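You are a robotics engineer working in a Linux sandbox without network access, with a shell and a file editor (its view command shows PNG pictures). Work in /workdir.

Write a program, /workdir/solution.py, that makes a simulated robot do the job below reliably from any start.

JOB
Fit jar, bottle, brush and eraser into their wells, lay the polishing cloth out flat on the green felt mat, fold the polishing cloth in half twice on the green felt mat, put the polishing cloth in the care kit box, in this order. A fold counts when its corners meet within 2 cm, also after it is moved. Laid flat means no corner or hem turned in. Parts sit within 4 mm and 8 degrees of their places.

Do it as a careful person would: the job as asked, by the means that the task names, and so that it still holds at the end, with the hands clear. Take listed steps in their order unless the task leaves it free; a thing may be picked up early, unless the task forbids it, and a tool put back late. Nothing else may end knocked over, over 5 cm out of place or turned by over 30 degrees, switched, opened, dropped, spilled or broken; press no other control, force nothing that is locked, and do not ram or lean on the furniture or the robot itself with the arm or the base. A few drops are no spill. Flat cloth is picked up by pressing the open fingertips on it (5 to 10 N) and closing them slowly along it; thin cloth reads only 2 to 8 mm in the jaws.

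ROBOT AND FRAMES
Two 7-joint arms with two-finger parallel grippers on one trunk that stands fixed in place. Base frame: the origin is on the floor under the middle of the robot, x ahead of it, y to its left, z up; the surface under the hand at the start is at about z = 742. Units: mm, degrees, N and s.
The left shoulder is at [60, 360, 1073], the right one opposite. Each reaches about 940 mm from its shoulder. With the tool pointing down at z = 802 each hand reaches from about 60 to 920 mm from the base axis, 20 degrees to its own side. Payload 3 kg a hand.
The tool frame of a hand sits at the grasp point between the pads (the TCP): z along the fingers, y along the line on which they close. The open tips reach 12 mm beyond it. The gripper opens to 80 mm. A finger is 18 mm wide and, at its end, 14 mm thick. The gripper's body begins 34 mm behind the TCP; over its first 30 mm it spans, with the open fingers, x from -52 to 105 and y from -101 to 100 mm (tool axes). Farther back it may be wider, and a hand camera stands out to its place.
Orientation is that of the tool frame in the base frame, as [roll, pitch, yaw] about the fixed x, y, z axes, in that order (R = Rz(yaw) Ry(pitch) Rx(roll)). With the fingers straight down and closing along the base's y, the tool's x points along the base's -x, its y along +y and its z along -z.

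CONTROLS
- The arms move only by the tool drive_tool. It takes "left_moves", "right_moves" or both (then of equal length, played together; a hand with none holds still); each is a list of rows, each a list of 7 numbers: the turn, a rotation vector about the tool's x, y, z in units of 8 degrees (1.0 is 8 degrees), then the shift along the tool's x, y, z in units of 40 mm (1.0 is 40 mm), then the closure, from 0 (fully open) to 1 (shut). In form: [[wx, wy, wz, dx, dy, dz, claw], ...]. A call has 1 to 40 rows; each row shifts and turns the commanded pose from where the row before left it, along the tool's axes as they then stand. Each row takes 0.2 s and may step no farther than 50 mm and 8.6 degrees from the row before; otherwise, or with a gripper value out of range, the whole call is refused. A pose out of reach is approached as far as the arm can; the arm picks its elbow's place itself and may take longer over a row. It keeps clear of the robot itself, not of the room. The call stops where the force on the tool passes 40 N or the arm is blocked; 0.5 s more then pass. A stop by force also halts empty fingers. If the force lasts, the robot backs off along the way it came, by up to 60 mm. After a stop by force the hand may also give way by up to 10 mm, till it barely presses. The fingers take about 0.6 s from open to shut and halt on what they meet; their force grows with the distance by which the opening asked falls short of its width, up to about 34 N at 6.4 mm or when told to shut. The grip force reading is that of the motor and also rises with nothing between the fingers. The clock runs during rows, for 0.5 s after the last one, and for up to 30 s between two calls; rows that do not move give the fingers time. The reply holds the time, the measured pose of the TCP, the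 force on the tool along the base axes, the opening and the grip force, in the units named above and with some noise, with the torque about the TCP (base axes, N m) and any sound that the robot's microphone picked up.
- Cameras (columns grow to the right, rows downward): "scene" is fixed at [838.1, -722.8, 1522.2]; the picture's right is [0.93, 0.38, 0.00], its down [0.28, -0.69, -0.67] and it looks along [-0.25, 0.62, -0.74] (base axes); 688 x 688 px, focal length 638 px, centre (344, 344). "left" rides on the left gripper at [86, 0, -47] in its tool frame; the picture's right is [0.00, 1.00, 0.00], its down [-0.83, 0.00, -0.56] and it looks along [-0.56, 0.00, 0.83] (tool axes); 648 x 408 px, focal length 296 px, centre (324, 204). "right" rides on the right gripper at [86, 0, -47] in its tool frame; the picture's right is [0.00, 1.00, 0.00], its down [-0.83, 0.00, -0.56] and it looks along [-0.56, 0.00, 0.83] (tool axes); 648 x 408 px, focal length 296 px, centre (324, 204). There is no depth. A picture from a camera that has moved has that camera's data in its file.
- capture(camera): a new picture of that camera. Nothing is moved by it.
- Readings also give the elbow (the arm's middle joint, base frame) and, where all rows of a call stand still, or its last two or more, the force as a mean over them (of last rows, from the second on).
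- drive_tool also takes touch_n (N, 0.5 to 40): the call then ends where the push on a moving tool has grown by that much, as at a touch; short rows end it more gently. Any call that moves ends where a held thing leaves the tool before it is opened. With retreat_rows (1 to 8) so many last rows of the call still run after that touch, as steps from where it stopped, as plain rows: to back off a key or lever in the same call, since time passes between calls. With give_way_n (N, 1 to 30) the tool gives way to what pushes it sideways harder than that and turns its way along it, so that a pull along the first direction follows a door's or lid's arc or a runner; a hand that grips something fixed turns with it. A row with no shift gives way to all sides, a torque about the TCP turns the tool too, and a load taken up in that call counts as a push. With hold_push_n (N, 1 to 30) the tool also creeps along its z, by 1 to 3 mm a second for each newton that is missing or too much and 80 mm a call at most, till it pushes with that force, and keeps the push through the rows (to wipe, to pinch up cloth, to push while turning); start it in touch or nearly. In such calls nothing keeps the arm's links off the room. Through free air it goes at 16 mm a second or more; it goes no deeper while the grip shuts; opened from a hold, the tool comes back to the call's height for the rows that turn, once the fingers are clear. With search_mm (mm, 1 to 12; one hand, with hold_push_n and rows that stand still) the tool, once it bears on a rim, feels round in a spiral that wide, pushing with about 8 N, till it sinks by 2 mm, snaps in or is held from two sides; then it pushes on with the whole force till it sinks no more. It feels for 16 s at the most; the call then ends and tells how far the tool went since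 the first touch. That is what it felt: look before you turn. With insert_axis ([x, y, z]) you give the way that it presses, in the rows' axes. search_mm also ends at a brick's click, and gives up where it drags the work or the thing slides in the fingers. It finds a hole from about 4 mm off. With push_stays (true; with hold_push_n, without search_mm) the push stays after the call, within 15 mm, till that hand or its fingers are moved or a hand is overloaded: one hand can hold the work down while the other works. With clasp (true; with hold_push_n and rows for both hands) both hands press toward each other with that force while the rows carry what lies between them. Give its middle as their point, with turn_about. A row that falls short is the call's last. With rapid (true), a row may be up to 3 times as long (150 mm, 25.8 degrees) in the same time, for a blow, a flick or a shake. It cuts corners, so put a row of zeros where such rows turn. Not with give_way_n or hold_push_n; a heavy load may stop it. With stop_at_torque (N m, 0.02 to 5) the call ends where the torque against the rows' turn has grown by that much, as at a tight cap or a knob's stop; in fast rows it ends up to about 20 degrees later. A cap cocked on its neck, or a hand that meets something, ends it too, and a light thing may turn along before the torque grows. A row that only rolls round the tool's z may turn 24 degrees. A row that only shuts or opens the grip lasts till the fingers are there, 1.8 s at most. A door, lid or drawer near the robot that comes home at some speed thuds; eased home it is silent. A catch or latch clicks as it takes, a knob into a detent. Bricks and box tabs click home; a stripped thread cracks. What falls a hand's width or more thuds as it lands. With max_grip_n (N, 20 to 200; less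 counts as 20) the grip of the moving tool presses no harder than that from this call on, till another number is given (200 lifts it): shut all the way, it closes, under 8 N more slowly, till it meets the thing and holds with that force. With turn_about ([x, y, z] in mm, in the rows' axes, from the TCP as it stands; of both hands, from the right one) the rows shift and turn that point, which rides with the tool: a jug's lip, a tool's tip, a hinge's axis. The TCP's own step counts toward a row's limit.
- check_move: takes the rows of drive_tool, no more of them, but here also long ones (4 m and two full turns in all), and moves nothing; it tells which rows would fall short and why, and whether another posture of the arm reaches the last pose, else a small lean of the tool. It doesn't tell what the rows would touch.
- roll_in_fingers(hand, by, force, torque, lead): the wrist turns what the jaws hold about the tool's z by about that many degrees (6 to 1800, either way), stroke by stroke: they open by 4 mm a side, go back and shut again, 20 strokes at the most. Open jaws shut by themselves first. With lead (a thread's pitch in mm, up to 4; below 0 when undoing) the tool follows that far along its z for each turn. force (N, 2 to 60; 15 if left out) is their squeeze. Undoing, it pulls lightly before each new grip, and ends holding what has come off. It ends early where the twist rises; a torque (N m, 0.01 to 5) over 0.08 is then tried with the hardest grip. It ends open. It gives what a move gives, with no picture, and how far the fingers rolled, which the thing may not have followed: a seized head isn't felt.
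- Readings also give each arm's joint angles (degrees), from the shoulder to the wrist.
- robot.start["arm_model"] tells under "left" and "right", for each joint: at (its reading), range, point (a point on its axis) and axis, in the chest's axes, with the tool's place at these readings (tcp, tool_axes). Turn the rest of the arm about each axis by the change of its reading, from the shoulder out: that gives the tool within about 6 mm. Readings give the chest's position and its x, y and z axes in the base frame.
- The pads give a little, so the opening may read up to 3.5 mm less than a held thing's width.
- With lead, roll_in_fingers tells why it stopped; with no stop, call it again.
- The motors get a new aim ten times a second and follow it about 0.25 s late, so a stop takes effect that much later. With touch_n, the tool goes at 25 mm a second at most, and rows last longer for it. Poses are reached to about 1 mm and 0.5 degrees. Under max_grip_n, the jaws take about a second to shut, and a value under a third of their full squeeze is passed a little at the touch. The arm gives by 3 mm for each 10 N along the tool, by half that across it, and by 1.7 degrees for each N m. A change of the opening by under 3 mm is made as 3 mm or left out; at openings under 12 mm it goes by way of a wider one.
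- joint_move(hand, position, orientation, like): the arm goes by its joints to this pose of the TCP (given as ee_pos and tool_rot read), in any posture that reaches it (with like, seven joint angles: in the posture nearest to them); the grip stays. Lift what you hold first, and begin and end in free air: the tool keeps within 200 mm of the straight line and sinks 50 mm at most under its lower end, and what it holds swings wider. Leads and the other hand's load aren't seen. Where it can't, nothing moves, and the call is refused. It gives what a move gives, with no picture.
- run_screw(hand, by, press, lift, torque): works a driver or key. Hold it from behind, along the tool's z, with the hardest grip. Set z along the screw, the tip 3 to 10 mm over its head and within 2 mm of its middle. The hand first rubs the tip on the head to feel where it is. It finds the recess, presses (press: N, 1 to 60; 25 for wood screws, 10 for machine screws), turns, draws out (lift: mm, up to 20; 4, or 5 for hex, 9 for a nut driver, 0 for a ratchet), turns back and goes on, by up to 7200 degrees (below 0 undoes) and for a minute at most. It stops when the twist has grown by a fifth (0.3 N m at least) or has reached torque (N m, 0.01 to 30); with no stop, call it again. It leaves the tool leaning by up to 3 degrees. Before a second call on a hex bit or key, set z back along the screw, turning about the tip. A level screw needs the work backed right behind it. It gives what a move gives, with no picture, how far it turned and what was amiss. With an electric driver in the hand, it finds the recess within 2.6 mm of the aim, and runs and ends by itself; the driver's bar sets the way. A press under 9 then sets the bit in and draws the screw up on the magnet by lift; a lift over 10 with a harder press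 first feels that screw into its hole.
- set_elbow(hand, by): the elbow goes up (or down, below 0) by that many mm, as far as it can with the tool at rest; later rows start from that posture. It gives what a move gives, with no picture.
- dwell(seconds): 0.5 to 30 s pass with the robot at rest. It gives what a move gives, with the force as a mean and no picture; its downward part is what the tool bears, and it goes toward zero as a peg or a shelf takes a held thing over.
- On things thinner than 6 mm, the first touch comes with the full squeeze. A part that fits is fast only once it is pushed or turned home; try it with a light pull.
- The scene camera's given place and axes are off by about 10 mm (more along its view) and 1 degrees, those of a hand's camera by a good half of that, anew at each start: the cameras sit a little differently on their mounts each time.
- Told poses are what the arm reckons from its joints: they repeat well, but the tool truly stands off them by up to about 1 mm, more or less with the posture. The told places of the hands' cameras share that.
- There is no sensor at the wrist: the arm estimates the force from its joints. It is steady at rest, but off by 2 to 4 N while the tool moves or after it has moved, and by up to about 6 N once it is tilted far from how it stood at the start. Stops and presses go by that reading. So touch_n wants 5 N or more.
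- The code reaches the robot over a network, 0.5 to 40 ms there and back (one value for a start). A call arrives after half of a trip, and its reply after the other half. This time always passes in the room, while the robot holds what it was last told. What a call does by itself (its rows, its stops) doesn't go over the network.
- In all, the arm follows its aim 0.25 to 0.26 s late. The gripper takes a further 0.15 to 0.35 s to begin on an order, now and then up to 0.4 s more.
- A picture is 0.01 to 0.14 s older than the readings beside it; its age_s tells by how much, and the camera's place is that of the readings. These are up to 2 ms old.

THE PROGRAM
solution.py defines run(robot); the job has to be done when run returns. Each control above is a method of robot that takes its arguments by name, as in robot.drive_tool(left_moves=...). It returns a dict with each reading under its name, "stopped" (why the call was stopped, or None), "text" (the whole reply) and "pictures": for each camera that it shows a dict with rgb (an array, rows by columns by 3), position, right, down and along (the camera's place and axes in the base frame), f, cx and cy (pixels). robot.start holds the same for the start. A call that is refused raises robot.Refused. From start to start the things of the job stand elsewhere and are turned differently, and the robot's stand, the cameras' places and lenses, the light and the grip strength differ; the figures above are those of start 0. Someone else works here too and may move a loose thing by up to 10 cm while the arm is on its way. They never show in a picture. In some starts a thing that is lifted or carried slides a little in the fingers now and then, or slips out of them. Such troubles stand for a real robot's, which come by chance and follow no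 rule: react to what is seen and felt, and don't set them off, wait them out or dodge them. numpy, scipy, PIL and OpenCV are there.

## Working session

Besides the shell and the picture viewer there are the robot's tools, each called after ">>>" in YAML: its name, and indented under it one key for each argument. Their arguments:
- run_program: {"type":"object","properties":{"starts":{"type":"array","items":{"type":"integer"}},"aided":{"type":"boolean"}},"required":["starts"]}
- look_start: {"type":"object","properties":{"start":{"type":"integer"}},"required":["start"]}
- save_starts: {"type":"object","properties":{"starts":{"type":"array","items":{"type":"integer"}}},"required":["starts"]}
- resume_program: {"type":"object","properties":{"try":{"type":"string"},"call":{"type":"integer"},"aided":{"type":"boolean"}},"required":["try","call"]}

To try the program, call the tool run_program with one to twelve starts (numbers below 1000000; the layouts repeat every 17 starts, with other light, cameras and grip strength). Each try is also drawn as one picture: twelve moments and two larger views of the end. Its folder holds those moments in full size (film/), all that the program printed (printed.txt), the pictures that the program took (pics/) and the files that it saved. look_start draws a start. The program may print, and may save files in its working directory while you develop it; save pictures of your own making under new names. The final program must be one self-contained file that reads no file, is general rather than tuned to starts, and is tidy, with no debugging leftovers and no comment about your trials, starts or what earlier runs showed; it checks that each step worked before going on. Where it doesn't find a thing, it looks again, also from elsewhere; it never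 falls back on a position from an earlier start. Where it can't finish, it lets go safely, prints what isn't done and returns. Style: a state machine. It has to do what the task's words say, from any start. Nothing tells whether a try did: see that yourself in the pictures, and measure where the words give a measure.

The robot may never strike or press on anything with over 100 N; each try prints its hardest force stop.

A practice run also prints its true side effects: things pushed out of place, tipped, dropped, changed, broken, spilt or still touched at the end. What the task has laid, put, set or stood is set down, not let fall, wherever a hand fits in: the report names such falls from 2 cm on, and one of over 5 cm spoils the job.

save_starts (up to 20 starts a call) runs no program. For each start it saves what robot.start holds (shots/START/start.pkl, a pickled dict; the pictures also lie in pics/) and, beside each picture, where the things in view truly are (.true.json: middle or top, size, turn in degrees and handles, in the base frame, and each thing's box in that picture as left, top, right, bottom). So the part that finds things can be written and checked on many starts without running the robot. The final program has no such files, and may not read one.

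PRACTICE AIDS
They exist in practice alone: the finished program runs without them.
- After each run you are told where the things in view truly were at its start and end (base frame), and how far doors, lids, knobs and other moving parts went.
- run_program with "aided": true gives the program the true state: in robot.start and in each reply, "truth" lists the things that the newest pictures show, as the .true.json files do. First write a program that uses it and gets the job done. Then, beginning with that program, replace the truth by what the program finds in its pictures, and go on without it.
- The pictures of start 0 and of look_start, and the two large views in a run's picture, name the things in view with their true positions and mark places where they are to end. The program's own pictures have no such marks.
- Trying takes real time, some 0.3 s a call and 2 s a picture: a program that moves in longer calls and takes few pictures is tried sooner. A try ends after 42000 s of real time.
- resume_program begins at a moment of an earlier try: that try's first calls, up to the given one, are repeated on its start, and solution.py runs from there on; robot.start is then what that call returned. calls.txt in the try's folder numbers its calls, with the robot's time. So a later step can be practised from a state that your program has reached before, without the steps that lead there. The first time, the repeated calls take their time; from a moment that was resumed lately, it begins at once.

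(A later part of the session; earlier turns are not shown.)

```bash
cd /workdir && cat m_cloth.py m_main.py x1.py
```

```text
# ---------------------------------------------------------------------------
# The cloth
# ---------------------------------------------------------------------------

HALF = CLOTH_SIDE / 2
PRESS_N = 5
CLOTH_GRIP_N = 20
AHEAD, LEFT, BACK, RIGHT = 0.0, 90.0, 180.0, -90.0
SMOOTHING = (RIGHT, LEFT, RIGHT, AHEAD, BACK)


@dataclass(frozen=True)
class Fold:
    """Both hands pinch the line to fold, lift it and lay it down toward the robot.

    Each row of path holds the way toward the robot, the height and the lean of the fingers.
    """
    insets: tuple
    pitch: float
    gap: float
    force: float
    least: tuple
    path: tuple


FIRST_FOLD = Fold((35, 35), 0, 44, 8, (1.2, 1.2),
                  ((0, 800, 0), (0, 830, 0), (-50, 900, 0), (-20, 880, 0), (40, 830, 0), (100, 785, 0), (130, 763, 0)))
SECOND_FOLD = Fold((12, 16), 20, 54, 20, (2.7, 2.2),
                   ((0, 800, 0), (0, 860, 0), (-30, 900, 0), (-75, 908, 0), (-65, 892, 0), (-15, 867, 8), (15, 844, 15),
                    (60, 808, 25), (95, 790, 30), (120, 784, 30)))


class ClothStates(PartStates):
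    """The states that smooth the cloth, fold it and put it away. Each returns the next state."""

    cloth = None
    strokes = 0

    @property
    def home(self):
        """Where the flat cloth is folded."""
        return vec(self.mat.origin[0] - 35, max(0.0, self.box.origin[1] + BOX_SIZE[1] / 2 + 195))

    def see_cloth(self, level=MAT_Z + 2):
        """Looks from above, from one place after another, till the cloth's whole rim has been seen."""
        target = self.cloth.centre if self.cloth else self.mat((0, 270, 0))
        views = []
        for turn, elsewhere in ((0, (0, 0)), (40, (0, 300)), (-40, (-60, -300)), (0, (-250, 0)), (70, (0, 0))):
            views.append(self.unscreened(self.look_at(target, 1020, turn)))
            cloth = Silhouette(views, self.mat.origin, level)
            if cloth.whole:
                self.cloth = cloth
                return cloth
            target = (cloth.centre + cloth.cut.mean(axis=0)) / 2 if cloth.found else self.mat((*elsewhere, 0))
        raise GiveUp("the cloth was not found")

    def cloth_stayed(self, hand, slack):
        return self.cloth.stayed(self.unscreened(self.look(hand)), slack)

    def plan_slide(self, start, end):
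        """The hand and poses that get farthest along a slide; start and end are x, y and the fingers' line."""
        fence = Obstacle(self.mat @ Frame.upright(0, MAT_SIZE[1] / 2 + 115, 0, 0), (500, 100), 0, TRAVEL_Z)
        obstacles, choices = self.obstacles() + [fence], []
        for hand, flip, pitch in product(HANDS, (-180, 0, 180), (0, 10, 18)):
            poses = [vec(x, y, MAT_Z + 17 + 0.08 * pitch, yaw + flip, pitch, 0) for x, y, yaw in np.linspace(start, end, 21)]
            margins = [min(reach_margin(hand, pose), 3 * clearance(Frame.of_tool(pose)(PRESSING_HAND), obstacles))
                       for pose in poses]
            count = next((k for k, margin in enumerate(margins) if margin < 0), len(poses))
            if count > 1:
                twist = abs(poses[count // 2][3] - bearing(poses[count // 2][:2] - SHOULDERS[hand][:2]))
                choices.append((count - pitch / 20 + min(40, *margins[:count]) / 40 - twist / 400, hand, poses[0], poses[count - 1]))
        return max(choices, key=lambda choice: choice[0])[1:] if choices else None

    def slide_cloth(self, start, end, slack=20):
        """Presses the open fingertips on the cloth and slides it over the mat. Returns the way that is left."""
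        plan, arms = self.plan_slide(start, end), self.arms
        if plan is None:
            return None
        hand, first, last = plan
        self.bring(hand, at_height(first, TRAVEL_Z))
        if not self.cloth_stayed(hand, slack):
            return np.inf
        arms.go(hand, raised(first, 25), rest=0)
        arms.go(hand, first, step=12, rest=0)
        arms.play({hand: [arms.aim[hand]] * 3}, hold_push_n=PRESS_N)
        arms.go(hand, at_height(last, arms.aim[hand][2]), step=25, turn=5, rest=0, hold_push_n=PRESS_N)
        arms.go(hand, raised(arms.aim[hand], 50), step=30, rest=0)
        self.cloth.centre = self.cloth.centre + (last - first)[:2] * 0.7
        return np.linalg.norm(last[:2] - end[:2])

    def study_cloth(self):
        cloth = self.see_cloth()
        if cloth.flat and np.all(np.abs(cloth.centre - self.home) < 25) and abs(cloth.yaw) < 10:
            return self.fold_once
        return self.smooth_cloth

    def smooth_cloth(self):
        """Draws the cloth out by one side after another; what trails behind unrolls on the felt."""
        cloth, home = self.cloth, self.home
        way = SMOOTHING[self.strokes % len(SMOOTHING)]
        bunched = cloth.share < 0.5
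        point, facing = cloth.edge(way + cloth.yaw, -40 * (bunched and way == RIGHT))
        point = point - heading(facing) * (14 if cloth.share < 0.8 else 20)
        goal = home + heading(way) * (HALF - 20)
        if way in (LEFT, RIGHT):
            goal[0] = point[0] + home[0] - 20 - cloth.centre[0] if not bunched else home[0] - 20
            if way == LEFT:
                goal[1] = self.mat.origin[1] + 355
            elif cloth.share < 0.9:
                goal[1] = self.box.origin[1] + BOX_SIZE[1] / 2 + 85
        goal += heading(way) * max(0.0, 25 - (goal - point) @ heading(way))
        left = self.slide_cloth(vec(*point, facing), vec(*goal, way))
        self.strokes += left is None or left < 30
        return self.study_cloth

    def pinch(self, poses, fold):
        """Presses the open fingertips on the cloth and closes them along it. Returns whether both hands hold."""
        arms = self.arms
        touch = MAT_Z + 14.5 + fold.pitch / 10
        arms.move({hand: [at_height(pose, touch + 3)] for hand, pose in poses.items()}, step=15)
        pressed = {hand: at_height(pose, touch - 0.55 * fold.force) for hand, pose in poses.items()}
        arms.move({hand: [pose] for hand, pose in pressed.items()}, step=3)
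        for gap in (34, 18, 0):
            for _ in range(5):
                now = max(arms.opening(hand) for hand in poses)
                gaps = np.linspace(now, gap, 1 + max(1, round((now - gap) / 5)))[1:] if gap else [0]
                if gap and now < gap + 3:
                    break
                if not arms.play({hand: [pressed[hand]] * len(gaps) for hand in poses}, dict.fromkeys(poses, gaps),
                                 max_grip_n=CLOTH_GRIP_N):
                    break
                arms.move({hand: [pressed[hand]] for hand in poses}, gaps={hand: arms.opening(hand) for hand in poses})
        arms.gap.update(dict.fromkeys(poses, 0.0))
        return all(least < arms.opening(hand) < 12 for hand, least in zip(HANDS, fold.least))

    def fold(self, fold):
        """Folds the cloth across its length. Returns whether the hands held it to the end."""
        cloth, arms = self.cloth, self.arms
        near_left, near_right, far_right, far_left = cloth.corners(cloth.yaw)
        yaw = bearing(far_left + far_right - near_left - near_right)
        middle = (near_left + near_right + far_right + far_left) / 4
        poses = {}
        for hand, side, inset in zip(HANDS, (1, -1), fold.insets):
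            point, _ = cloth.edge(yaw + 90 * side, length=40)
            point += heading(yaw) * ((middle - point) @ heading(yaw)) - side * inset * heading(yaw + 90)
            poses[hand] = vec(*point, MAT_Z + 45, yaw - 90 * side, fold.pitch, -side * fold.force / 32)
        apart = {hand: pose - vec(*heading(pose[3]) * 50, 0, 0, 0, 0) for hand, pose in poses.items()}
        arms.travel({hand: at_height(pose, TRAVEL_Z) for hand, pose in apart.items()}, dict.fromkeys(HANDS, fold.gap))
        if not all(self.cloth_stayed(hand, 8) for hand in HANDS):
            return None
        arms.move({hand: [poses[hand]] for hand in HANDS}, step=30)
        held = self.pinch(poses, fold)

        def waypoints(rows):
            return {hand: [vec(*(poses[hand][:2] - heading(yaw) * way), z, *poses[hand][3:5], side * lean)
                           for way, z, lean in rows] for hand, side in zip(HANDS, (1, -1))}

        if held:
            held = not arms.move(waypoints(fold.path[:-6 if fold.pitch else 3]), step=22, rest=2)
            held = not arms.move(waypoints(fold.path[-6 if fold.pitch else 3:]), step=15, rest=0) and held
        arms.set_gap(dict.fromkeys(HANDS, 22))
        lean = fold.path[-1][2] * held
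        arms.move({hand: [arms.aim[hand] + vec(*heading(yaw) * -lean, 40, 0, 0, 0)] for hand in HANDS}, step=15, rest=0)
        arms.move({hand: [at_height(apart[hand], TRAVEL_Z)] for hand in HANDS}, rest=0)
        self.cloth.centre = middle - heading(yaw) * 70 * held
        return held

    def fold_once(self):
        if self.fold(FIRST_FOLD) is None:
            return self.study_cloth
        return self.turn_strip

    def turn_strip(self):
        """Turns the once folded cloth a quarter, so that its open side faces left."""
        cloth = self.see_cloth()
        yaw = cloth.yaw
        self.slide_cloth(vec(*cloth.centre, yaw), vec(*self.home, 90))
        self.cloth.centre = self.home
        return self.fold_twice

    def fold_twice(self):
        self.see_cloth()
        if self.fold(SECOND_FOLD) is None:
            return self.fold_twice
        return self.turn_packet

    def turn_packet(self):
        """Turns the folded cloth a quarter, so that its last fold faces the box."""
        cloth = self.see_cloth()
        tray = self.box((*TRAY_CENTRE, 0))
        self.slide_cloth(vec(*cloth.centre, cloth.yaw), vec(tray[0], max(tray[1] + 250, -60), 90))
        return self.stow_cloth

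    def stow_cloth(self):
        cloth, arms = self.see_cloth(), self.arms
        point, facing = cloth.edge(RIGHT + cloth.yaw)
        tray = self.box((*TRAY_CENTRE, 0))

        def at(way, z, lean=0):
            return vec(*(point + heading(facing) * way), z, facing + 90, 0, lean)

        self.bring("right", at(-12, TRAVEL_Z), 34)
        self.look("right")
        arms.go("right", at(-12, 790), rest=0)
        arms.go("right", at(-12, 762), step=8)
        gaps = np.linspace(34, 14, 5)[1:]
        arms.play({"right": [at(3 - gap / 2, 762) for gap in gaps]}, {"right": gaps})
        arms.play({"right": [at(-1, 762)]}, {"right": 0}, max_grip_n=CLOTH_GRIP_N)
        arms.set_gap({"right": 0})
        self.look("right")

        def over_tray(way, z):
            return vec(*self.box((TRAY_CENTRE[0], -way, 0))[:2], z, self.box.yaw, 0, 25)

        arms.go("right", at(0, 790), at(20, 825, 10), over_tray(-65, 825), over_tray(13, 820), over_tray(58, 800),
                over_tray(73, 786), step=15)
        arms.set_gap({"right": 20})
        arms.go("right", over_tray(88, 820), step=15)
        self.cloth.centre = tray[:2]
        return self.check_all

    def check_all(self):
        self.see_cloth(TRAY_FLOOR + 3)
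        return None


PRESSING_HAND = np.vstack([HAND_BODY, finger_points(FULL_OPENING)])
class Job(ClothStates):
    """Runs the states one after another, each a limited number of times."""

    VISITS = 14

    def run(self, state):
        visits = Counter()
        try:
            while state:
                visits[state.__name__, self.part] += 1
                if visits[state.__name__, self.part] > self.VISITS and state != self.choose_part:
                    raise GiveUp(f"{state.__name__} does not succeed")
                state = state()
        except (GiveUp, self.robot.Refused) as reason:
            print("Stopped:", reason)
        self.arms.travel(PARK, dict.fromkeys(HANDS, FULL_OPENING))


def run(robot):
    job = Job(robot)
    job.run(job.survey)

def tr(job,tag,hand='left'):
    SPY.tag=tag; job.look(hand); t=SPY.known.get('polishing cloth'); print('\n',tag,t[0],spread(t[0]),t[2:],[job.arms.opening(h) for h in HANDS],end='')
def bear(a,poses,force):
    touch={h:MAT_Z+14.5+p[4]/10 for h,p in poses.items()}
    a.move({h:[at_height(p,touch[h]+3)] for h,p in poses.items()},step=15)
    Q={h:at_height(p,touch[h]-.55*force) for h,p in poses.items()}
    a.move({h:[p] for h,p in Q.items()},step=3); return Q
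def close(a,Q,*stages):
    for gap in stages:
        for _ in range(5):
            now=max(a.opening(h) for h in Q)
            if gap and now<gap+3: break
            gaps=np.linspace(now,gap,1+max(1,round((now-gap)/5)))[1:] if gap else [0]
            if not a.play({h:[Q[h]]*len(gaps) for h in Q},dict.fromkeys(Q,gaps),max_grip_n=200 if gap else 20): break
            a.move({h:[Q[h]] for h in Q},gaps={h:a.opening(h) for h in Q})
        a.gap.update(dict.fromkeys(Q,gap))
def lay(job,P,u,path=SECOND_FOLD.path):
    a=job.arms
    def W(rows): return {h:[vec(*(P[h][:2]+u*s),z,*P[h][3:5],sd*t) for s,z,t in rows] for h,sd in zip(HANDS,(1,-1))}
    a.move(W(path[:4]),step=22,rest=2); tr(job,'hang'); job.look('right')
    a.move(W(path[4:]),step=15,rest=0); tr(job,'down')
    a.set_gap(dict.fromkeys(HANDS,24)); a.move(W([(150,815,30)]),step=15,rest=0)
    a.move({h:[at_height(P[h],TRAVEL_Z)-vec(*heading(P[h][3])*50,0,0,0,0)] for h in HANDS},rest=0); tr(job,'end')
def fold_twice(self):
    n=int(os.path.basename(os.getcwd())[:3]); a=self.arms
    c=self.see_cloth(); K=c.corners(c.yaw); L=(K[0]+K[3])/2; R=(K[1]+K[2])/2; d=unit(R-L); yaw=bearing(d)+90; u=-heading(yaw)
    print('width',np.linalg.norm(L-R),yaw)
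    for pitch in (20,26):
        P={'left':vec(670,75,900,-90,pitch,0),'right':vec(670,-75,900,90,pitch,0)}
        a.travel(P,dict.fromkeys(HANDS,54))
        for D in (125,115,105,95):
            st=a.move({'left':[vec(670,D/2,900,-90,pitch,0)],'right':[vec(670,-D/2,900,90,pitch,0)]},step=10)
            print(pitch,D,a.pose('left').round(1),a.pose('right').round(1),st)
            if st: break
        a.move({h:[P[h]] for h in P})
    h='left'; P=vec(*(L+d*20),790,yaw-90,20,-.6)
    self.bring(h,P,54); Q=bear(a,{h:P},20); close(a,Q,34,18,0); tr(self,'shut')
    def W(*rows): return [vec(*(P[:2]+u*s+d*w),z,P[3],p,t) for s,w,z,p,t in rows]
    a.go(h,*W((0,0,800,15,0),(0,20,860,0,0)),step=22); tr(self,'860'); SPY.capture(camera='scene')
    a.go(h,*W((-30,50,920,-15,0),(-110,60,965,-25,0)),step=22,rest=2); tr(self,'hang'); SPY.capture(camera='scene')
    a.go(h,*W((-100,60,945,-25,0),(-50,60,920,-25,5),(0,60,880,-25,12),(60,60,830,-25,20)),step=15,rest=0); tr(self,'half'); SPY.capture(camera='scene')
    a.go(h,*W((105,60,798,-25,28),(130,60,790,-25,28)),step=15,rest=0); tr(self,'down')
    a.set_gap({h:24}); a.go(h,*W((160,60,820,-25,28)),step=15,rest=0); self.cloth.centre=L+u*60+d*60; self.see_cloth(); tr(self,'end','right')
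ClothStates.fold_twice=fold_twice
```

```bash
cd /workdir && cat m_head.py m_fabric.py devjob.py build.py
```

```text
import math
from collections import Counter
from copy import copy
from dataclasses import dataclass
from functools import cache, cached_property
from itertools import product

import cv2
import numpy as np
from scipy import ndimage
from scipy.optimize import least_squares
from scipy.spatial.transform import Rotation

# ---------------------------------------------------------------------------
# The looks of the cloth
# ---------------------------------------------------------------------------

CLOTH_SIDE = 302.0


def redness(view):
    red, green, blue = cv2.split(view.colours)
    return np.minimum(red - green, 3 * (green - blue)) / (red + green + 0.05)


class Silhouette:
    """The cloth from above: the largest patch of ground that is orange in every view that shows it."""

    def __init__(self, views, centre, level=MAT_Z + 2):
        origin = np.round(centre[:2]) - (400, 560)
        ground = lattice(origin[0] + np.arange(800), origin[1] + np.arange(1120), (level,)).reshape(1120, 800, 3)
        seen, bare = np.zeros((2, *ground.shape[:2]), bool)
        for view in views:
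            pixels = view.project(ground).astype(np.float32)
            shown = view.lookup(view.clear, pixels)
            seen |= shown
            bare |= shown & (cv2.remap(redness(view), pixels, None, cv2.INTER_LINEAR) < 0.07)
        mask = cv2.morphologyEx((seen & ~bare).astype(np.uint8), cv2.MORPH_OPEN, np.ones((3, 3)))
        contours = cv2.findContours(mask, cv2.RETR_EXTERNAL, cv2.CHAIN_APPROX_NONE)[0]
        contour = max(contours, key=cv2.contourArea, default=np.zeros((1, 1, 2), np.int32))
        inside = cv2.fillPoly(np.zeros_like(mask), [contour], 1)
        self.rim = contour[:, 0] + origin
        self.points = ground[inside > 0][:, :2]
        self.centre = self.points.mean(axis=0)
        self.share = len(self.points) / CLOTH_SIDE ** 2
        hidden = ndimage.binary_dilation(~seen, iterations=3)[contour[:, 0, 1], contour[:, 0, 0]]
        self.cut = self.rim[hidden]

    @property
    def found(self):
        return self.share > 0.08

    @property
    def whole(self):
        return self.found and len(self.cut) < 15

    @property
    def yaw(self):
        """The turn of the smallest rectangle round it, between -45 and 45 degrees."""
        return wrap(cv2.minAreaRect(self.rim.astype(np.float32))[2], 90)

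    def extent(self, direction):
        return np.ptp(self.rim @ heading(direction))

    def edge(self, direction, aside=0.0, length=110.0):
        """The middle and the outward bearing of a stretch of the rim that faces in direction."""
        out, left = heading(direction), heading(direction + 90)
        local = (self.rim - self.centre) @ np.c_[left, out] - (aside, 0)
        stations = np.arange(-length / 2, length / 2 + 1, 5)
        depths = [local[np.abs(local[:, 0] - station) < 2, 1].max(initial=-np.inf) for station in stations]
        met = np.isfinite(depths)
        slope, depth = np.polyfit(stations[met], np.array(depths)[met], 1)
        return self.centre + left * aside + out * depth, direction - math.degrees(math.atan(slope))

    def corners(self, yaw):
        """Its outermost points: near left, near right, far right and far left."""
        return np.array([self.rim[np.argmax(self.rim @ heading(yaw + turn))] for turn in (135, 225, 315, 45)])

    @property
    def flat(self):
        corners = self.corners(self.yaw)
        sides = np.linalg.norm(corners - np.roll(corners, 1, axis=0), axis=1)
        return self.share > 0.985 and sides.min() > CLOTH_SIDE - 10

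    def stayed(self, view, slack):
        """Whether a later picture still shows cloth all over it, but for slack along the rim."""
        points = self.points[::23]
        points = points[[cv2.pointPolygonTest(self.rim.astype(np.float32), point.tolist(), True) > slack for point in points]]
        pixels = view.project(np.insert(points, 2, MAT_Z + 2, axis=1))
        shown = view.lookup(view.clear, pixels)
        return np.sum(view.lookup(redness(view), pixels)[shown] < 0.07) < 8 + 0.01 * shown.sum()
import pickle,time,glob,os,traceback,io
np.set_printoptions(precision=1,suppress=True,linewidth=200)
class Spy:
    def __init__(s,robot):
        s.r=robot; s.start=robot.start; s.Refused=robot.Refused; s.log=[]; s.n=0; s.truth=robot.start.get('truth'); s.last=robot.start; s.tag=''
        s.f=open('trace.txt','w'); s.pic=open('log.pks','wb'); s.k=0; s.known={}
    def say(s,*a): print(*a,file=s.f,flush=True)
    def __getattr__(s,name):
        def f(**k):
            t=time.time(); r=getattr(s.r,name)(**k); s.n+=1
            if 'clock' in r:
                s.last=r
                hs=[h for h in HANDS if h+'_moves' in k or k.get('hand')==h]
                line='#%d t=%.1f real %.0f n=%d %s %s'%(s.n,r['clock'],time.time()-t,len(k.get('left_moves') or k.get('right_moves') or []),{a:b for a,b in k.items() if 'moves' not in a} or '',r['stopped'] or '')
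                for h in hs: line+=' | %s %s %s F%s o%.1f g%.0f'%(h[0],r[h+'_ee_pos'],r[h+'_tool_rot'],r[h+'_force'],r[h+'_opening'],r[h+'_grip_force'])
                extra=[l for l in r['text'].split('\n') if not l.startswith(('left','right','clock','chest','stopped')) or ' hand' in l[:12]]
                s.say(line,*extra)
            if name=='capture':
                d={**s.last,**r}; c=k['camera']; p=dict(d['pictures'][c]); p['rgb']=cv2.imencode('.png',p['rgb'],[cv2.IMWRITE_PNG_COMPRESSION,1])[1]; d['pictures']={c:p}
                pickle.dump((s.tag,c,d),s.pic); s.pic.flush(); s.say('#%d pic %d %s %s'%(s.n,s.k,c,s.tag)); s.k+=1
                for t in r.get('truth',[]):
                    n=t['name']; v=np.array(t.get('own_corners') or t.get('centre') or t.get('top')).round().astype(int).tolist()
                    v=(v,t.get('turn'),t.get('lies_open'),t.get('top_z'))
                    if s.known.get(n)!=v:
                        s.known[n]=v; s.say('     truth',n,*[x for x in v if x is not None])
            return r
        return f
class Pick(pickle.Pickler):
    def persistent_id(s,o):
        if isinstance(o,Spy): return 'spy'
        if isinstance(o,Part): return 'part:'+o.name
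        if isinstance(o,type) and o.__name__ in globals() and globals()[o.__name__] is o: return 'class:'+o.__name__
def unpick(f,spy):
    u=pickle.Unpickler(f)
    u.persistent_load=lambda i: spy if i=='spy' else next(p for p in PARTS if p.name==i[5:]) if i[:5]=='part:' else globals()[i[6:]]
    return u.load()
def note(*a): SPY.say('   >',*a)
def spread(C): return [round(float(np.linalg.norm(np.subtract(C[i],C[j])))) for i,j in((0,1),(1,2),(2,3),(3,0),(0,2),(1,3))]
_see=ClothStates.see_cloth
def see_noted(self,*a,**k):
    c=_see(self,*a,**k); K=c.corners(c.yaw); t=SPY.known.get('polishing cloth')
    note('cloth share %.3f yaw %.1f'%(c.share,c.yaw),c.centre.round(),K.astype(int).tolist(),spread(K),'TRUE',t and (spread(t[0]),t[2:]))
    return c
ClothStates.see_cloth=see_noted
def run(robot):
    global SPY
    SPY=spy=Spy(robot); job=Job(spy); name='survey'
    if RESUME:
        best=None
        for f in glob.glob('/workdir/runs/%s*/snap_*.pkl'%RESUME[0]):
            if abs(float(f.split('snap_')[1].split('_')[0])-robot.start['clock'])<0.06 and (best is None or f>best): 
                d=unpick(open(f,'rb'),spy)
                if np.allclose(d[1]['arms'].reading['right_ee_pos']+d[1]['arms'].reading['left_ee_pos'],robot.start['right_ee_pos']+robot.start['left_ee_pos'],atol=1): best=f; name,state=d
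        job.__dict__.update(state); name=RESUME[1] if len(RESUME)>1 else name
    k=[0]
    def wrapped(n,fn):
        def w():
            spy.tag=n; k[0]+=1
            with open('snap_%.1f_%03d_%s.pkl'%(job.arms.reading['clock'],k[0],n),'wb') as f: Pick(f).dump((n,{a:b for a,b in job.__dict__.items() if type(b).__name__!="function"}))
            spy.say('== %s %s (after call %d)'%(n,job.part.name if job.part else '',spy.n)); print(n,end=' ')
            if n in STOP.split(','): return None
            t=time.process_time(); nxt=fn(); spy.say('   cpu %.1f'%(time.process_time()-t)); return nxt
        w.__name__=n; return w
    import inspect,re
    src=open('/workdir/solution.py').read()
    for n in set(re.findall(r'self\.(\w+)(?= if | else |$|,|\))',src,re.M))|{name}:
        fn=getattr(type(job),n,None)
        if inspect.isfunction(fn) and len(inspect.signature(fn).parameters)==1 and 'def %s(self)'%n in src: setattr(job,n,wrapped(n,getattr(job,n)))
    job.survey_=getattr(job,name)
    try: job.run(job.survey_)
    except Exception: traceback.print_exc(); spy.say(traceback.format_exc())
"""python3 build.py [dev [resume_run_dir [state]]]"""
import sys,os
names=[n for n in('head','motion','things','plan','vision','fabric','job','cloth','main') if os.path.exists(f'/workdir/m_{n}.py')]
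parts=[open(f'/workdir/m_{n}.py').read().strip('\n') for n in names]
src='\n\n\n'.join(parts)+'\n'
if len(sys.argv)>1:
    src+='\n\nRESUME=%r\nSTOP=%r\n'%(sys.argv[2:],os.environ.get('STOP',''))+open('/workdir/devjob.py').read()+''.join(open(f).read() for f in os.environ.get('EXTRA','').split())
open('/workdir/solution.py','w').write(src)
compile(src,'solution.py','exec'); print(len(src.split('\n')),'lines')
```

```bash
cd /workdir && cat m_job.py m_things.py
```

```text
# ---------------------------------------------------------------------------
# The job
# ---------------------------------------------------------------------------

PARK = {"left": vec(430, 420, 1000, 0, 0, 0), "right": vec(430, -440, 1000, 0, 0, 0)}
OTHER = {"left": "right", "right": "left"}
SURE = 0.55
PART_GRIP_N = 30


class GiveUp(Exception):
    """The job can't go on."""


@dataclass
class Hold:
    """A part in a hand: grip is the tool's frame in the part's, goal is where the part is going."""
    hand: str
    part: Part
    grip: Frame
    goal: Frame
    into_well: bool
    may_lean: bool = False
    release: np.ndarray = None
    first_look: Frame = None
    misses: int = 0


class Workplace:
    """The robot with what it knows about the table."""

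    def __init__(self, robot):
        self.robot = robot
        self.arms = Arms(robot)
        self.cameras = {hand: Camera() for hand in HANDS}
        self.mat = self.box = None
        self.places = {}
        self.hints = {}
        self.seated = []

    def view(self, hand, picture):
        return View(self.cameras[hand], picture, Frame.of_tool(self.arms.pose(hand)), self.arms.opening(hand))

    def look(self, hand):
        return self.view(hand, self.robot.capture(camera=hand)["pictures"][hand])

    def bring(self, hand, pose, gap=FULL_OPENING, height=TRAVEL_Z):
        """Moves one empty hand to pose, with the other one out of its way."""
        other = OTHER[hand]
        if np.linalg.norm(self.arms.aim[other][:3] - PARK[other][:3]) > 10:
            self.arms.travel({other: PARK[other]}, {other: FULL_OPENING})
        self.arms.travel({hand: pose}, {hand: gap}, height)

    def look_at(self, target, height=1000, turn=0, pitches=STEEP):
        """A picture of target by the hand nearer to it, turned so far from pointing straight at it."""
        hand = "right" if target[1] < 40 else "left"
        yaw = bearing(target[:2] - SHOULDERS[hand][:2]) / 2 + (turn if hand == "right" else -turn)
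        self.bring(hand, look_pose(hand, target[:2], height, yaw, pitches))
        return self.look(hand)

    def obstacles(self, but=None):
        return box_obstacles(self.box) + [Obstacle.of_part(part, place) for part, place in self.places.items()
                                          if part != but]

    def floor(self, points):
        """The points moved down or up onto whatever level lies under them."""
        local = self.box.inverse()(points)
        inside = np.all(np.abs(local[:, :2]) < np.array(BOX_SIZE) / 2, axis=1)
        level = np.where(local[:, 0] > TRAY_CENTRE[0] + TRAY_SIZE[0] / 2, INSERT_TOP, TRAY_FLOOR)
        return np.c_[points[:, :2], np.where(inside, level, MAT_Z)]

    def spots(self, part, points):
        """Those of the points, brought onto the floor, where no other part stands."""
        spots = self.floor(points)
        for other, place in self.places.items():
            if other != part:
                spots = spots[Obstacle.of_part(other, place).beside(spots) > 4]
        return spots

    def spot_part(self, part, views, points):
        """Looks for a part standing over one of the points and notes its place. Returns whether it was found."""
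        score, place = find_part(part, views, self.spots(part, points))
        if score < 0.35:
            return False
        model = fit_part(part, views, place, (5, 5, 0), 8 * UP)
        if score > SURE or model.support > 0.7:
            self.places[part] = model.place
        return part in self.places

    def doubt(self, part):
        """Forgets a part's place, but for where to look first."""
        self.hints[part] = self.places.pop(part)(part.middle)

    def unscreened(self, view):
        return view.behind(*[place(corners(part)) for part, place in self.places.items()])

    def check_box(self, view):
        """Fits the box anew, after a search if it is not where it was."""
        view = self.unscreened(view)
        for start in (lambda: self.box, lambda: find_box([view], self.mat)[1]):
            model = Model(start() or self.box, box_outline(self.seated), (5, 5, 0, 0, 0, 1), darker_inside=True)
            fit([model], [view], (5, 2, 1))
            if model.support > 0.8:
                self.box = model.place
                self.places.update({part: part.seat(self.box) for part in self.seated})
                return

    def check_seat(self, part, views):
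        """Notes the part as seated if the pictures show it down in its well. Returns whether they do."""
        seat = part.seat(self.box)
        model = Model(seat, part_outline(part, INSERT_TOP - WELL_FLOOR), (1, 1, 6, 0, 0, 0))
        fit([model], [self.unscreened(view) for view in views], (5, 2, 1))
        if model.support > 0.65 and np.abs(model.place.origin - seat.origin).max() < 3:
            self.hints.pop(part, None)
            self.places[part] = seat
            self.seated.append(part)
        return part in self.seated


class PartStates(Workplace):
    """The states that bring the parts into their wells. Each returns the next state."""

    hold = None

    @property
    def part(self):
        return next((part for part in PARTS if part not in self.seated), None)

    def survey(self):
        """Finds mat, box and parts, and learns from them how the hand cameras sit."""
        views = {hand: [] for hand in HANDS}

        def look_from(**targets):
            self.arms.travel({hand: look_pose(hand, *target) for hand, target in targets.items()},
                             dict.fromkeys(HANDS, FULL_OPENING))
            for hand in HANDS:
                views[hand].append(self.look(hand))

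        look_from(left=((590, 200), 1030, 0), right=((590, -220), 1030, 0))
        look_from(left=((760, 200), 1030, 0), right=((760, -220), 1030, 0))
        for hand in HANDS:
            self.cameras[hand].balance(views[hand])
        score, self.mat = find_mat(views["left"] + views["right"])
        if score < SURE:
            return self.survey
        mat = Model(self.mat, mat_outline, (60, 60, 0, 0, 0, 5), darker_inside=True)
        fit([mat], views["left"] + views["right"], (30, 15, 8))
        score, self.box = find_box(views["right"], mat.place)
        if score < SURE:
            return self.survey
        wells, far_end = self.box((90, 0, 0))[:2], mat.place((-40, 290, 0))[:2]
        look_from(left=(far_end, 960, -90), right=(wells, 900, 0))
        look_from(left=(far_end, 930, -20), right=(wells, 890, 80))
        look_from(left=(far_end, 960, 50), right=(wells, 900, 155))
        everything = views["left"] + views["right"]
        fit([mat], everything, (30, 20, 12, 6), self.cameras.values())
        box = Model(find_box(views["right"], mat.place)[1], box_outline(()), (15, 15, 0, 0, 0, 5), darker_inside=True)
        fit([mat, box], everything, (6, 4, 2, 1, 1), self.cameras.values())
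        if min(mat.support, box.support) < 0.75:
            return self.survey
        self.mat, self.box = mat.place, box.place
        for part in PARTS:
            self.spot_part(part, views["left"][:3] + views["right"][:2], self.mat(part_area()))
        return self.choose_part

    def choose_part(self):
        if self.part is None:
            return self.study_cloth
        if self.hints:
            return self.inspect_part
        return self.take_part if len(self.places) == len(PARTS) else self.search_part

    def search_part(self):
        """Looks from one place after another for a part whose place is not known."""
        part = next(part for part in PARTS if part not in self.places)
        area, best = self.mat(part_area()), (0.4, None)
        for offset, turn in (((-60, -80), 0), ((-60, 160), 0), ((-40, -300), 0), ((80, -80), 70), ((80, 160), 70),
                             ((-200, 0), 0), ((40, -300), 90), ((-60, 330), 0)):
            view = self.look_at(self.mat((*offset, 0)), 1020, turn)
            if self.spot_part(part, [view], area):
                return self.choose_part
            best = max(best, find_any_way(part, [view], self.spots(part, area[::3])), key=lambda found: found[0])
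            if best[0] > 0.8:
                break
        if best[1] is None:
            raise GiveUp(f"the {part.name} was not found")
        self.hints[part] = best[1](part.middle)
        return self.inspect_part

    def inspect_part(self):
        """Looks from three sides at the place where a part should be, and finds how it stands or lies."""
        part, hint = self.hints.popitem()
        views = [self.look_at(hint, 910, turn, SLANTING) for turn in (-50, 20, 100)]
        if np.linalg.norm(hint - self.box.origin) < 220:
            self.check_box(views[1].behind(hint + lattice(*[(-30, 30)] * 3)))
        if part is not self.part or not self.check_seat(part, views):
            merit, place = find_any_way(part, [self.unscreened(view) for view in views], self.spots(part, around(hint, 130, 6)))
            if merit > SURE:
                self.places[part] = place
        return self.choose_part

    def free_places(self, part, near):
        """Places on the mat or in the tray where a part can be stood, the roomiest and nearest first."""
        spots = self.mat(lattice(np.arange(-130, 0, 25), np.arange(-130, 150, 25), (0,)))
        spots = spots[spots[:, 1] < 40]
        room = np.min([obstacle.beside(spots) for obstacle in self.obstacles(but=part)], axis=0)
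        spots = np.vstack([spots, self.box((*TRAY_CENTRE, TRAY_FLOOR - MAT_Z))])
        order = np.argsort(-np.minimum([*room, 95], 110) + np.linalg.norm(spots - near, axis=1) / 20)
        return [Frame.upright(*spots[k], self.mat.yaw + yaw) for k in order[:3] for yaw in (90 * (part is ERASER), 45, 135)]

    def plan_transfer(self, part):
        """The hand, grasp and goal for a part: its well if the right hand can do that, else a free place."""
        place, obstacles, seat = self.places[part], self.obstacles(but=part), part.seat(self.box)
        fallen = place.tilt > UPRIGHT
        options = [("right", seat)] * (not fallen) + list(product(HANDS[::-1], self.free_places(part, place.origin)))
        for hand, goal in options:
            transfer = best_transfer(hand, part, place, goal, obstacles)
            if transfer:
                grasp, side, grip = transfer
                return Hold(hand, part, grip, goal, goal is seat, fallen), grasp, side
        raise GiveUp(f"no hand can take the {part.name}")

    def take_part(self):
        part, arms = self.part, self.arms
        hold, grasp, side = self.plan_transfer(part)
        hand = hold.hand
        self.bring(hand, at_height(grasp, TRAVEL_Z), open_gap(part, hold.grip))
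        views = [self.look(hand)]
        if not self.still_there(part, views[0]):
            return self.choose_part
        arms.go(hand, at_height(grasp, max(grasp[2] + 35, Obstacle.of_part(part, side).top + 20)), step=30)
        views.append(self.look(hand))
        model = fit_part(part, views, side, *((vec(2, 2, 2), 1) if hold.may_lean else ((5, 5, 0), 5 * UP)))
        self.doubt(part)
        if model.support < 0.55:
            return self.choose_part
        grasp = (model.place @ hold.grip).as_pose(grasp[3])
        arms.go(hand, raised(grasp, 25), step=25, rest=0)
        if arms.go(hand, grasp, step=5, touch_n=10):
            return self.choose_part
        arms.home_in(hand, grasp, tolerance=0.8, tries=3)
        arms.set_gap({hand: 0}, max_grip_n=PART_GRIP_N)
        miss = model.place.inverse()(arms.pose(hand)[:3]) - hold.grip.origin
        closing = hold.grip.axes[:, 1]
        hold.grip = Frame(hold.grip.origin + miss - closing * (miss @ closing), hold.grip.axes)
        self.hold = hold
        if not self.holding():
            return self.let_go
        hold.first_look = self.in_hand(self.look(hand), hold.grip.inverse(), [(0, 0)], 2)
        return self.carry_part

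    def still_there(self, part, view):
        """Checks the loose parts in a close picture; False if the part to take or a neighbour has been moved."""
        for other, place in list(self.places.items()):
            if other in self.seated or (other != part and not view.lookup(view.clear, view.project(place(corners(other)))).all()):
                continue
            model = Model(place, part_outline(other), (3, 3, 0, 0, 0, 0))
            fit([model], [view], (4, 2))
            if model.support < 0.6 and part_probes(other).agreement([view], place.origin[None], place.axes)[0] < 0.3:
                self.doubt(other)
        return not self.hints

    def holding(self):
        return -6 < self.arms.opening(self.hold.hand) - self.hold.part.span(self.hold.grip) < 4

    def in_hand(self, view, start, slides, slack):
        """The held part's frame in the tool's: the best fit from start on, with each of some slides (ahead, up)."""
        closing = self.hold.grip.axes[:, 1]
        freedom = (*(0.4 + slack * (1 - np.abs(closing))), *(slack * np.abs(closing)))
        models = [Model(view.tool @ start.nudged(vec(*(ahead * np.cross(closing, UP) + up * UP), 0, 0, 0)),
                        part_outline(self.hold.part), freedom) for ahead, up in slides]
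        for model in models:
            fit([model], [view], (4, 2, 1))
        best = max(enumerate(models), key=lambda pair: pair[1].support - 0.01 * pair[0])[1]
        return view.tool.inverse() @ best.place

    def slid_grip(self, view):
        """The grip as it is now, judged by how the part has shifted in the picture since it was taken."""
        hold = self.hold
        now = self.in_hand(view, hold.first_look, [(0, 0), (0, -6), (7, -4), (-7, -4), (0, -12)], 5)
        return hold.grip @ hold.first_look @ now.inverse()

    def carry_part(self):
        hold, arms = self.hold, self.arms
        start, obstacles = arms.aim[hold.hand], self.obstacles()
        _, hold.release = best_release(hold.hand, hold.part, hold.grip, hold.goal, obstacles, start[3], hold.may_lean)
        hover = raised(hold.release, 15 + (INSERT_TOP - WELL_FLOOR) * hold.into_well)
        cargo = hold.grip.inverse()(np.vstack([band.vertices[::5] for band in LOOKS[hold.part]]))
        arms.go(hold.hand, *low_route(hold.hand, start, hover, cargo, obstacles), hover, step=35)
        if not self.holding():
            return self.let_go
        return self.insert_part if hold.into_well else self.stand_part

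    def insert_part(self):
        """Lowers the part into its well; where it meets the rim, it comes again a little to one side."""
        hold, arms = self.hold, self.arms
        hand, view = hold.hand, self.look(hold.hand)
        self.check_box(view.behind((view.tool @ hold.grip.inverse())(corners(hold.part))))
        seat = hold.part.seat(self.box)
        if np.linalg.norm(seat.origin - hold.goal.origin) > 5:
            hold.goal = seat
            return self.carry_part
        seat = seat @ hold.goal.inverse() @ Frame.of_tool(hold.release) @ hold.grip.inverse()
        grip = self.slid_grip(view)
        slide = (hold.grip @ grip.inverse())(hold.part.middle) - hold.part.middle
        if hold.misses >= 9 or np.linalg.norm(slide) > 11:
            hold.goal, hold.into_well = self.free_places(hold.part, seat.origin)[0], False
            return self.carry_part
        if (np.linalg.norm(slide[:2]) < 2) != (hold.misses == 1):
            grip = Frame(hold.grip.origin - slide[2] * UP, hold.grip.axes)
        offset = heading(135 * hold.misses) * np.clip(0.3 * hold.misses + 0.5, 0, 2.2) * (hold.misses > 1)
        release = (seat @ grip).as_pose(hold.release[3]) + vec(*offset, 0, 0, 0, 0)
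        depth = INSERT_TOP - WELL_FLOOR
        arms.go(hand, raised(release, depth + 5), step=8)
        arms.home_in(hand, raised(release, depth + 5), grip.inverse().origin)
        entry = arms.aim[hand]
        if not arms.go(hand, raised(entry, -10), step=2.5, rest=0, touch_n=6):
            arms.go(hand, raised(entry, -depth - 9), step=3, rest=0, touch_n=7)
        if not self.holding() or arms.pose(hand)[2] < release[2] + depth / 2:
            return self.let_go
        hold.misses += 1
        arms.go(hand, raised(release, depth + 8), step=8)
        return self.insert_part if self.holding() else self.let_go

    def stand_part(self):
        hold = self.hold
        self.arms.go(hold.hand, raised(hold.release, -6), step=3, rest=0, touch_n=6)
        return self.let_go

    def let_go(self):
        """Opens the fingers, lifts them clear, and sees whether the part sits in its well."""
        hold, arms, self.hold = self.hold, self.arms, None
        hand, part = hold.hand, hold.part
        pose = arms.aim[hand]
        self.hints[part] = (Frame.of_tool(pose) @ hold.grip.inverse())(part.middle)
        if arms.opening(hand) > 15:
            arms.set_gap({hand: min(FULL_OPENING, arms.opening(hand) + (8 if hold.into_well else 20))})
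        arms.go(hand, at_height(pose, max(pose[2], TRAVEL_Z)), step=25)
        if hold.into_well:
            view = self.look(hand)
            self.check_box(view.behind(part.seat(self.box)(corners(part))))
            self.check_seat(part, [view])
        return self.choose_part


def part_area():
    return lattice(np.arange(-300, 240, 5), np.arange(-450, 450, 5), (0,))
# ---------------------------------------------------------------------------
# The things of the job
# ---------------------------------------------------------------------------

MAT_Z = 742.0
MAT_SIZE = (420.0, 900.0)
BOX_SIZE = (286.0, 206.0)
BOX_INSIDE = (282.0, 200.4)
BOX_TOP = 768.0
INSERT_TOP = 764.0
WELL_FLOOR = 750.0
TRAY_FLOOR = 746.0
TRAY_CENTRE = (-39.0, 0.0)
TRAY_SIZE = (200.0, 198.0)
WELL_PLAY = 1.2
UPRIGHT = 5.0


class Frame:
    """Place and orientation of a rigid thing."""

    def __init__(self, origin, axes):
        self.origin, self.axes = np.array(origin, float), axes

    @staticmethod
    def upright(x, y, z, yaw):
        return Frame((x, y, z), turned(yaw))

    @staticmethod
    def of_tool(pose):
        return Frame(pose[:3], tool_axes(pose))

    def __call__(self, points):
        return np.asarray(points, float) @ self.axes.T + self.origin

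    def __matmul__(self, other):
        return Frame(self(other.origin), self.axes @ other.axes)

    def inverse(self):
        return Frame(-self.origin @ self.axes, self.axes.T)

    def nudged(self, change):
        """Shifted along (mm) and turned about (degrees) its own axes."""
        return self @ Frame(change[:3], Rotation.from_rotvec(change[3:6], degrees=True).as_matrix())

    def as_pose(self, near_yaw):
        return pose_from(self.origin, self.axes, near_yaw)

    @property
    def yaw(self):
        return bearing(self.axes[:, 0])

    @property
    def tilt(self):
        return math.degrees(math.acos(min(1.0, self.axes[2, 2])))


@dataclass(frozen=True)
class Part:
    """A part's own frame has its origin in the middle of its foot, x along its length."""
    name: str
    size: tuple
    round: bool
    well: tuple
    grip_height: float
    grip_turn: float
    grip_shifts: tuple
    pitches: tuple

    @property
    def middle(self):
        return vec(0, 0, self.size[2] / 2)

    def span(self, grip):
        """The part's width between the fingers; grip is the tool's frame in the part's."""
        return np.abs(grip.axes[:, 1]) @ self.size

    def seat(self, box):
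        return box @ Frame.upright(*self.well, WELL_FLOOR - MAT_Z, 90)


JAR = Part("jar", (50, 50, 43), True, (102, 66), 35, 0, (0,), (0, 10, 20))
BOTTLE = Part("bottle", (34, 34, 92), True, (102, 8), 62, 0, (0,), (0, 10, 20))
BRUSH = Part("brush", (72, 28, 36), False, (118, -58), 33, 0, (-12, -18), (0, 10, 20))
ERASER = Part("eraser", (50, 18, 32), False, (80, -58), 35, 90, (0,), (28, -30))
PARTS = (JAR, BOTTLE, BRUSH, ERASER)
```

```bash
cd /workdir && cat m_plan.py pk.py tl.py t11.py
```

```text
# ---------------------------------------------------------------------------
# Room for the hand
# ---------------------------------------------------------------------------


def lattice(xs, ys, zs):
    return np.stack(np.meshgrid(xs, ys, zs), -1).reshape(-1, 3).astype(float)


HAND_BODY = np.vstack([lattice((-22, 0, 22), np.linspace(-101, 101, 17), (-34, -55, -80)),
                       lattice((-52, -37), np.linspace(-20, 20, 4), (-34, -70)),
                       lattice(np.linspace(40, 105, 6), np.linspace(-22, 22, 5), (-34,)),
                       lattice((-50, 0, 50), (-50, 0, 50), (-110, -160, -210))])


def finger_points(gap):
    half = np.vstack([lattice((-9, 0, 9), (gap / 2, gap / 2 + 14), (TIP_LENGTH, 0)),
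                      lattice((-11, 11), (gap / 2 + 20,), (-14,)), lattice((-13, 13), (gap / 2 + 32,), (-30,))])
    return np.vstack([half, half * (1, -1, 1)])


@dataclass
class Obstacle:
    """An upright prism with a rounded rectangle for its footprint."""
    place: Frame
    half: tuple
    radius: float
    top: float

    @staticmethod
    def of_part(part, place):
        if part.round and place.tilt < UPRIGHT:
            return Obstacle(place, (0, 0), part.size[0] / 2, place.origin[2] + part.size[2])
        halves = place.axes * part.size / 2
        longest = halves[:, np.argmax(np.linalg.norm(halves[:2], axis=0))]
        middle = Frame.upright(*place(part.middle), bearing(longest))
        extent = np.abs(middle.axes.T @ halves).sum(axis=1)
        return Obstacle(middle, extent[:2], 0, middle.origin[2] + extent[2])

    def beside(self, points):
        local = np.abs(self.place.inverse()(points)[..., :2]) - self.half
        return np.linalg.norm(np.maximum(local, 0), axis=-1) - self.radius

    def distance(self, points):
        return np.maximum(self.beside(points), points[..., 2] - self.top)


def box_obstacles(box):
    length, width = BOX_SIZE
    walls = [((side * length / 2, 0), (0, width / 2)) for side in (-1, 1)]
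    walls += [((0, side * width / 2), (length / 2, 0)) for side in (-1, 1)]
    return [Obstacle(box @ Frame.upright(*middle, 0, 0), half, 3, BOX_TOP) for middle, half in walls] + [
        Obstacle(box @ Frame.upright(101, 0, 0, 0), (40, width / 2), 0, INSERT_TOP),
        Obstacle(box, (length / 2, width / 2), 0, TRAY_FLOOR)]


def clearance(points, obstacles):
    return min(obstacle.distance(points).min() for obstacle in obstacles)


def hand_clearance(pose, gap, obstacles):
    points = Frame.of_tool(pose)(np.vstack([HAND_BODY, finger_points(gap)]))
    return min(clearance(points, obstacles), points[:, 2].min() - MAT_Z)


def open_gap(part, grip):
    return min(FULL_OPENING, part.span(grip) + 22)


def corners(part):
    length, width, height = part.size
    return lattice((-length / 2, length / 2), (-width / 2, width / 2), (0, height))


def standing_grips(part, place):
    """Ways to hold a standing part: each the part's place and the tool's frame on it."""
    for turn, shift, pitch in product(range(0, 360, 15 if part.round else 180), part.grip_shifts, part.pitches):
        grip = Frame.of_tool(vec(shift, 0, part.grip_height, part.grip_turn, pitch, 0))
        yield place @ Frame.upright(0, 0, 0, turn), grip


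def fallen_grips(part, place):
    """Slanting holds across a level width of a fallen part, from which the wrist can stand it up."""
    for spin, turn in product((0, 180), (0,) if part.round else (0, 90)):
        side = place @ Frame.upright(0, 0, 0, spin)
        if abs((side.axes @ turned(turn))[2, 1]) > 0.5:
            continue
        for shift, drop, pitch in product((-8, 0, 8), (2, 10, 22), range(-65, 66, 10)):
            grip = Frame.of_tool(vec(*heading(turn) * shift, part.size[2] - drop, turn, pitch, 0))
            if (side @ grip).axes[2, 2] < -0.6 and grip.inverse()(corners(part))[:, 2].min() > -31:
                yield side, grip


def reachable_pose(hand, tool):
    """The tool frame as a pose whose yaw lies in the middle of the hand's range."""
    return tool.as_pose(bearing(tool.origin - SHOULDERS[hand]) + sum(YAW_RANGE[hand]) / 2)


def ease(hand, pose, gap, obstacles, room):
    """How comfortable a pose is; below zero where it can't be taken."""
    return min(reach_margin(hand, pose) / 30, (hand_clearance(pose, gap, obstacles) - room) / (2 * room), 1.0)


def best_release(hand, part, grip, goal, obstacles, from_yaw, may_lean=False):
    """The easiest pose that stands a part, held by grip, on goal; it may lean where it rights itself."""
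    lean = 0.5 * math.degrees(math.atan2(min(part.size[:2]), part.size[2]))
    choices = []
    for turn, tilt in product(range(0, 360, 15 if part.round else 180), (0, lean, -lean) if may_lean else (0,)):
        place = (goal @ Frame.upright(0, 0, 0, turn)).nudged(vec(0, 0, 0, *tilt * grip.axes[:, 1]))
        place.origin[2] += goal.origin[2] - place(corners(part))[:, 2].min()
        pose = reachable_pose(hand, place @ grip)
        comfort = ease(hand, pose, part.span(grip) + 6, obstacles, 1.5)
        choices.append((comfort - abs(pose[3] - from_yaw) / 2000 - abs(tilt) / 100, pose))
    return max(choices, key=lambda choice: choice[0])


def best_transfer(hand, part, place, goal, obstacles):
    """The grasp pose and the grip that make both taking and setting down easiest, or None."""
    fallen = place.tilt > UPRIGHT
    choices = []
    for side, grip in (fallen_grips if fallen else standing_grips)(part, place):
        grasp = reachable_pose(hand, side @ grip)
        taking = ease(hand, grasp, open_gap(part, grip), obstacles, 1.5 if fallen else 4.0)
        if taking > 0:
            outward = bearing(grasp[:2] - SHOULDERS[hand][:2])
            shallow = np.linalg.norm(grip.origin - part.middle) / 40 * fallen
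            choices.append((taking - shallow - abs(grasp[4]) / 200 - abs(grasp[3] - outward) / 2000, grasp, side, grip))
    best = None
    for taking, grasp, side, grip in sorted(choices, key=lambda choice: -choice[0])[:40]:
        setting, _ = best_release(hand, part, grip, goal, obstacles, grasp[3], fallen)
        if setting > -0.1 and (best is None or taking + setting > best[0]):
            best = (taking + setting, grasp, side, grip)
    return best and best[1:]


STEEP = (-20, -10, 0, 10, 20)
SLANTING = (15, 5, -5, -20)


def look_pose(hand, target, height, yaw, pitches=STEEP):
    """A pose at that height from which the hand's camera sees target above the fingers."""
    for pitch in pitches:
        axes = tool_axes(vec(0, 0, 0, yaw, pitch, 0))
        lens, ray = axes @ (86, 0, -47), axes @ (-0.44, 0, 0.9)
        position = vec(*target, MAT_Z) - ray * (MAT_Z - height - lens[2]) / ray[2] - lens
        pose = vec(*position, yaw, pitch, 0)
        if reach_margin(hand, pose) > 8:
            break
    return pose


def low_route(hand, start, end, cargo, obstacles, headroom=15.0):
    """Poses from over start to over end that keep a load (points in the tool frame) as low as things allow."""
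    body = np.vstack([HAND_BODY, finger_points(50), cargo])
    middle = (start + end) / 2
    best = None
    for detour in [(0, 0), *product((-180, -120, -60, 60, 120), (-120, 0, 120))]:
        via = middle + vec(*detour, 0, 0, 0, 0)
        legs = [np.linspace(a, b, 2 + int(np.linalg.norm((b - a) * (1, 1, 0, 4, 4, 4)) / 22))[:-1]
                for a, b in ((start, via), (via, end))]
        poses = np.vstack([*legs, end])
        margins = [reach_margin(hand, pose) for pose in poses]
        if best and min(margins) < min(0, margins[0], margins[-1]) - 3:
            continue
        points = np.array([Frame.of_tool(pose)(body) for pose in poses])
        lifts = MAT_Z - points[..., 2].min(axis=1)
        for obstacle in obstacles:
            lifts = np.maximum(lifts, np.where(obstacle.beside(points) < 20, obstacle.top - points[..., 2], -np.inf).max(axis=1))
        apart = np.abs(np.subtract.outer(*[np.arange(len(poses))] * 2))
        poses[:, 2] = (poses[:, 2] + lifts + headroom - 22 * np.maximum(apart - 1, 0)).max(axis=1)
        cost = np.sum(poses[:, 2] - start[2] + 10)
        if best is None or cost < best[0]:
            best = cost, poses
    return best[1]
import pickle,cv2,sys,glob,numpy as np
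from vw import grid,crop
def read(d):
    d=sorted(glob.glob('/workdir/runs/'+('*' if d=='-' else d+'*')))[-1] if not d.startswith('/') else d
    L=[]; f=open(d+'/log.pks','rb')
    while True:
        try: t,c,r=pickle.load(f)
        except EOFError: return L
        r['pictures'][c]['rgb']=cv2.imdecode(r['pictures'][c]['rgb'],-1); L.append((t,c,r))
if __name__=='__main__':
    L=read(sys.argv[1]); cols=int(sys.argv[2]); sc=float(sys.argv[3]); sel=sys.argv[4:]
    idx=[]
    for s in sel:
        if ':' in s: idx+=list(range(len(L)))[slice(*[int(x) if x else None for x in s.split(':')])]
        elif s.lstrip('-').isdigit(): idx.append(int(s)%len(L))
        else: idx+=[i for i,l in enumerate(L) if s in l[:2]]
    idx=idx or range(len(L))
    grid([crop(L[i][2]['pictures'][L[i][1]])[:,:,::-1] for i in idx],cols,'v/a.jpg',sc,[f'{i} {L[i][0]}' for i in idx])
import pickle,time,sys,glob,os
from pk import read
from vw import grid
exec('\n\n'.join(open(f'/workdir/m_{n}.py').read() for n in('head','motion','things','plan','vision','fabric','job','cloth','main') if os.path.exists(f'/workdir/m_{n}.py')))
exec(open('/workdir/devjob.py').read().split('def note')[0])
def note(*a): print('   >',*a)
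def snaps(run):
    d=sorted(glob.glob('/workdir/runs/'+run+'*'))[-1] if run[0]!='/' else run
    return [unpick(open(f,'rb'),None) for f in sorted(glob.glob(d+'/snap_*'),key=lambda f:int(f.split('snap_')[1].split('_')[1]))]
def load(run):
    S=snaps(run); J=Job.__new__(Job); J.__dict__.update(S[-1][1]); V=[]
    for tag,c,r in read(run):
        if c=='scene': continue
        tool=Frame(r[c+'_ee_pos'],Rotation.from_euler('xyz',r[c+'_tool_rot'],degrees=True).as_matrix())
        v=View(J.cameras[c],r['pictures'][c],tool,r[c+'_opening']); v.tag=tag; v.hand=c; v.clock=r['clock']; v.r=r
        v.truth={t['name'].split()[-1]+('' if 'centre' in t else 'T'):t for t in r.get('truth',[])}; V.append(v)
    return J,S,V
def draw(v,models,scale=1):
    im=np.clip(v.colours*200,0,255).astype(np.uint8)[:,:,::-1].copy(); im[~v.clear]//=2
    im=cv2.resize(im,None,fx=scale,fy=scale,interpolation=cv2.INTER_CUBIC)
    for m in models:
        for u in (v.project(m.place(m.outline(v,m.place)[0]))+.5)*scale-.5:
            if abs(u).max()<5000: cv2.circle(im,tuple(u.round().astype(int)),1,(0,0,255),-1)
    return im
from tl import *
# python3 t11.py run cx cy size scale idx...
J,S,V=load(sys.argv[1]); cx,cy,size,sc=map(float,sys.argv[2:6]); ims=[];lab=[]
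n=int(size*sc); xs=cx+size/2-np.arange(n)/sc; ys=cy+size/2-np.arange(n)/sc
P=np.stack([*np.meshgrid(xs,ys,indexing='ij'),np.full((n,n),744.)],-1)
for k in map(int,sys.argv[6:]):
    v=V[k]; px=v.project(P).astype(np.float32)
    im=cv2.remap(np.clip(v.colours*200,0,255).astype(np.uint8)[:,:,::-1]*v.clear[...,None],px,None,cv2.INTER_CUBIC)
    c=v.truth.get('cloth')
    for p in (c['own_corners'] if c else []): cv2.circle(im,(int((ys[0]-p[1])*sc),int((xs[0]-p[0])*sc)),3,(255,0,0),1)
    ims.append(im); lab.append(f'{k} {v.tag} {v.hand}')
grid(ims,min(len(ims),max(1,1300//n)),'v/a.jpg',1,lab)
```

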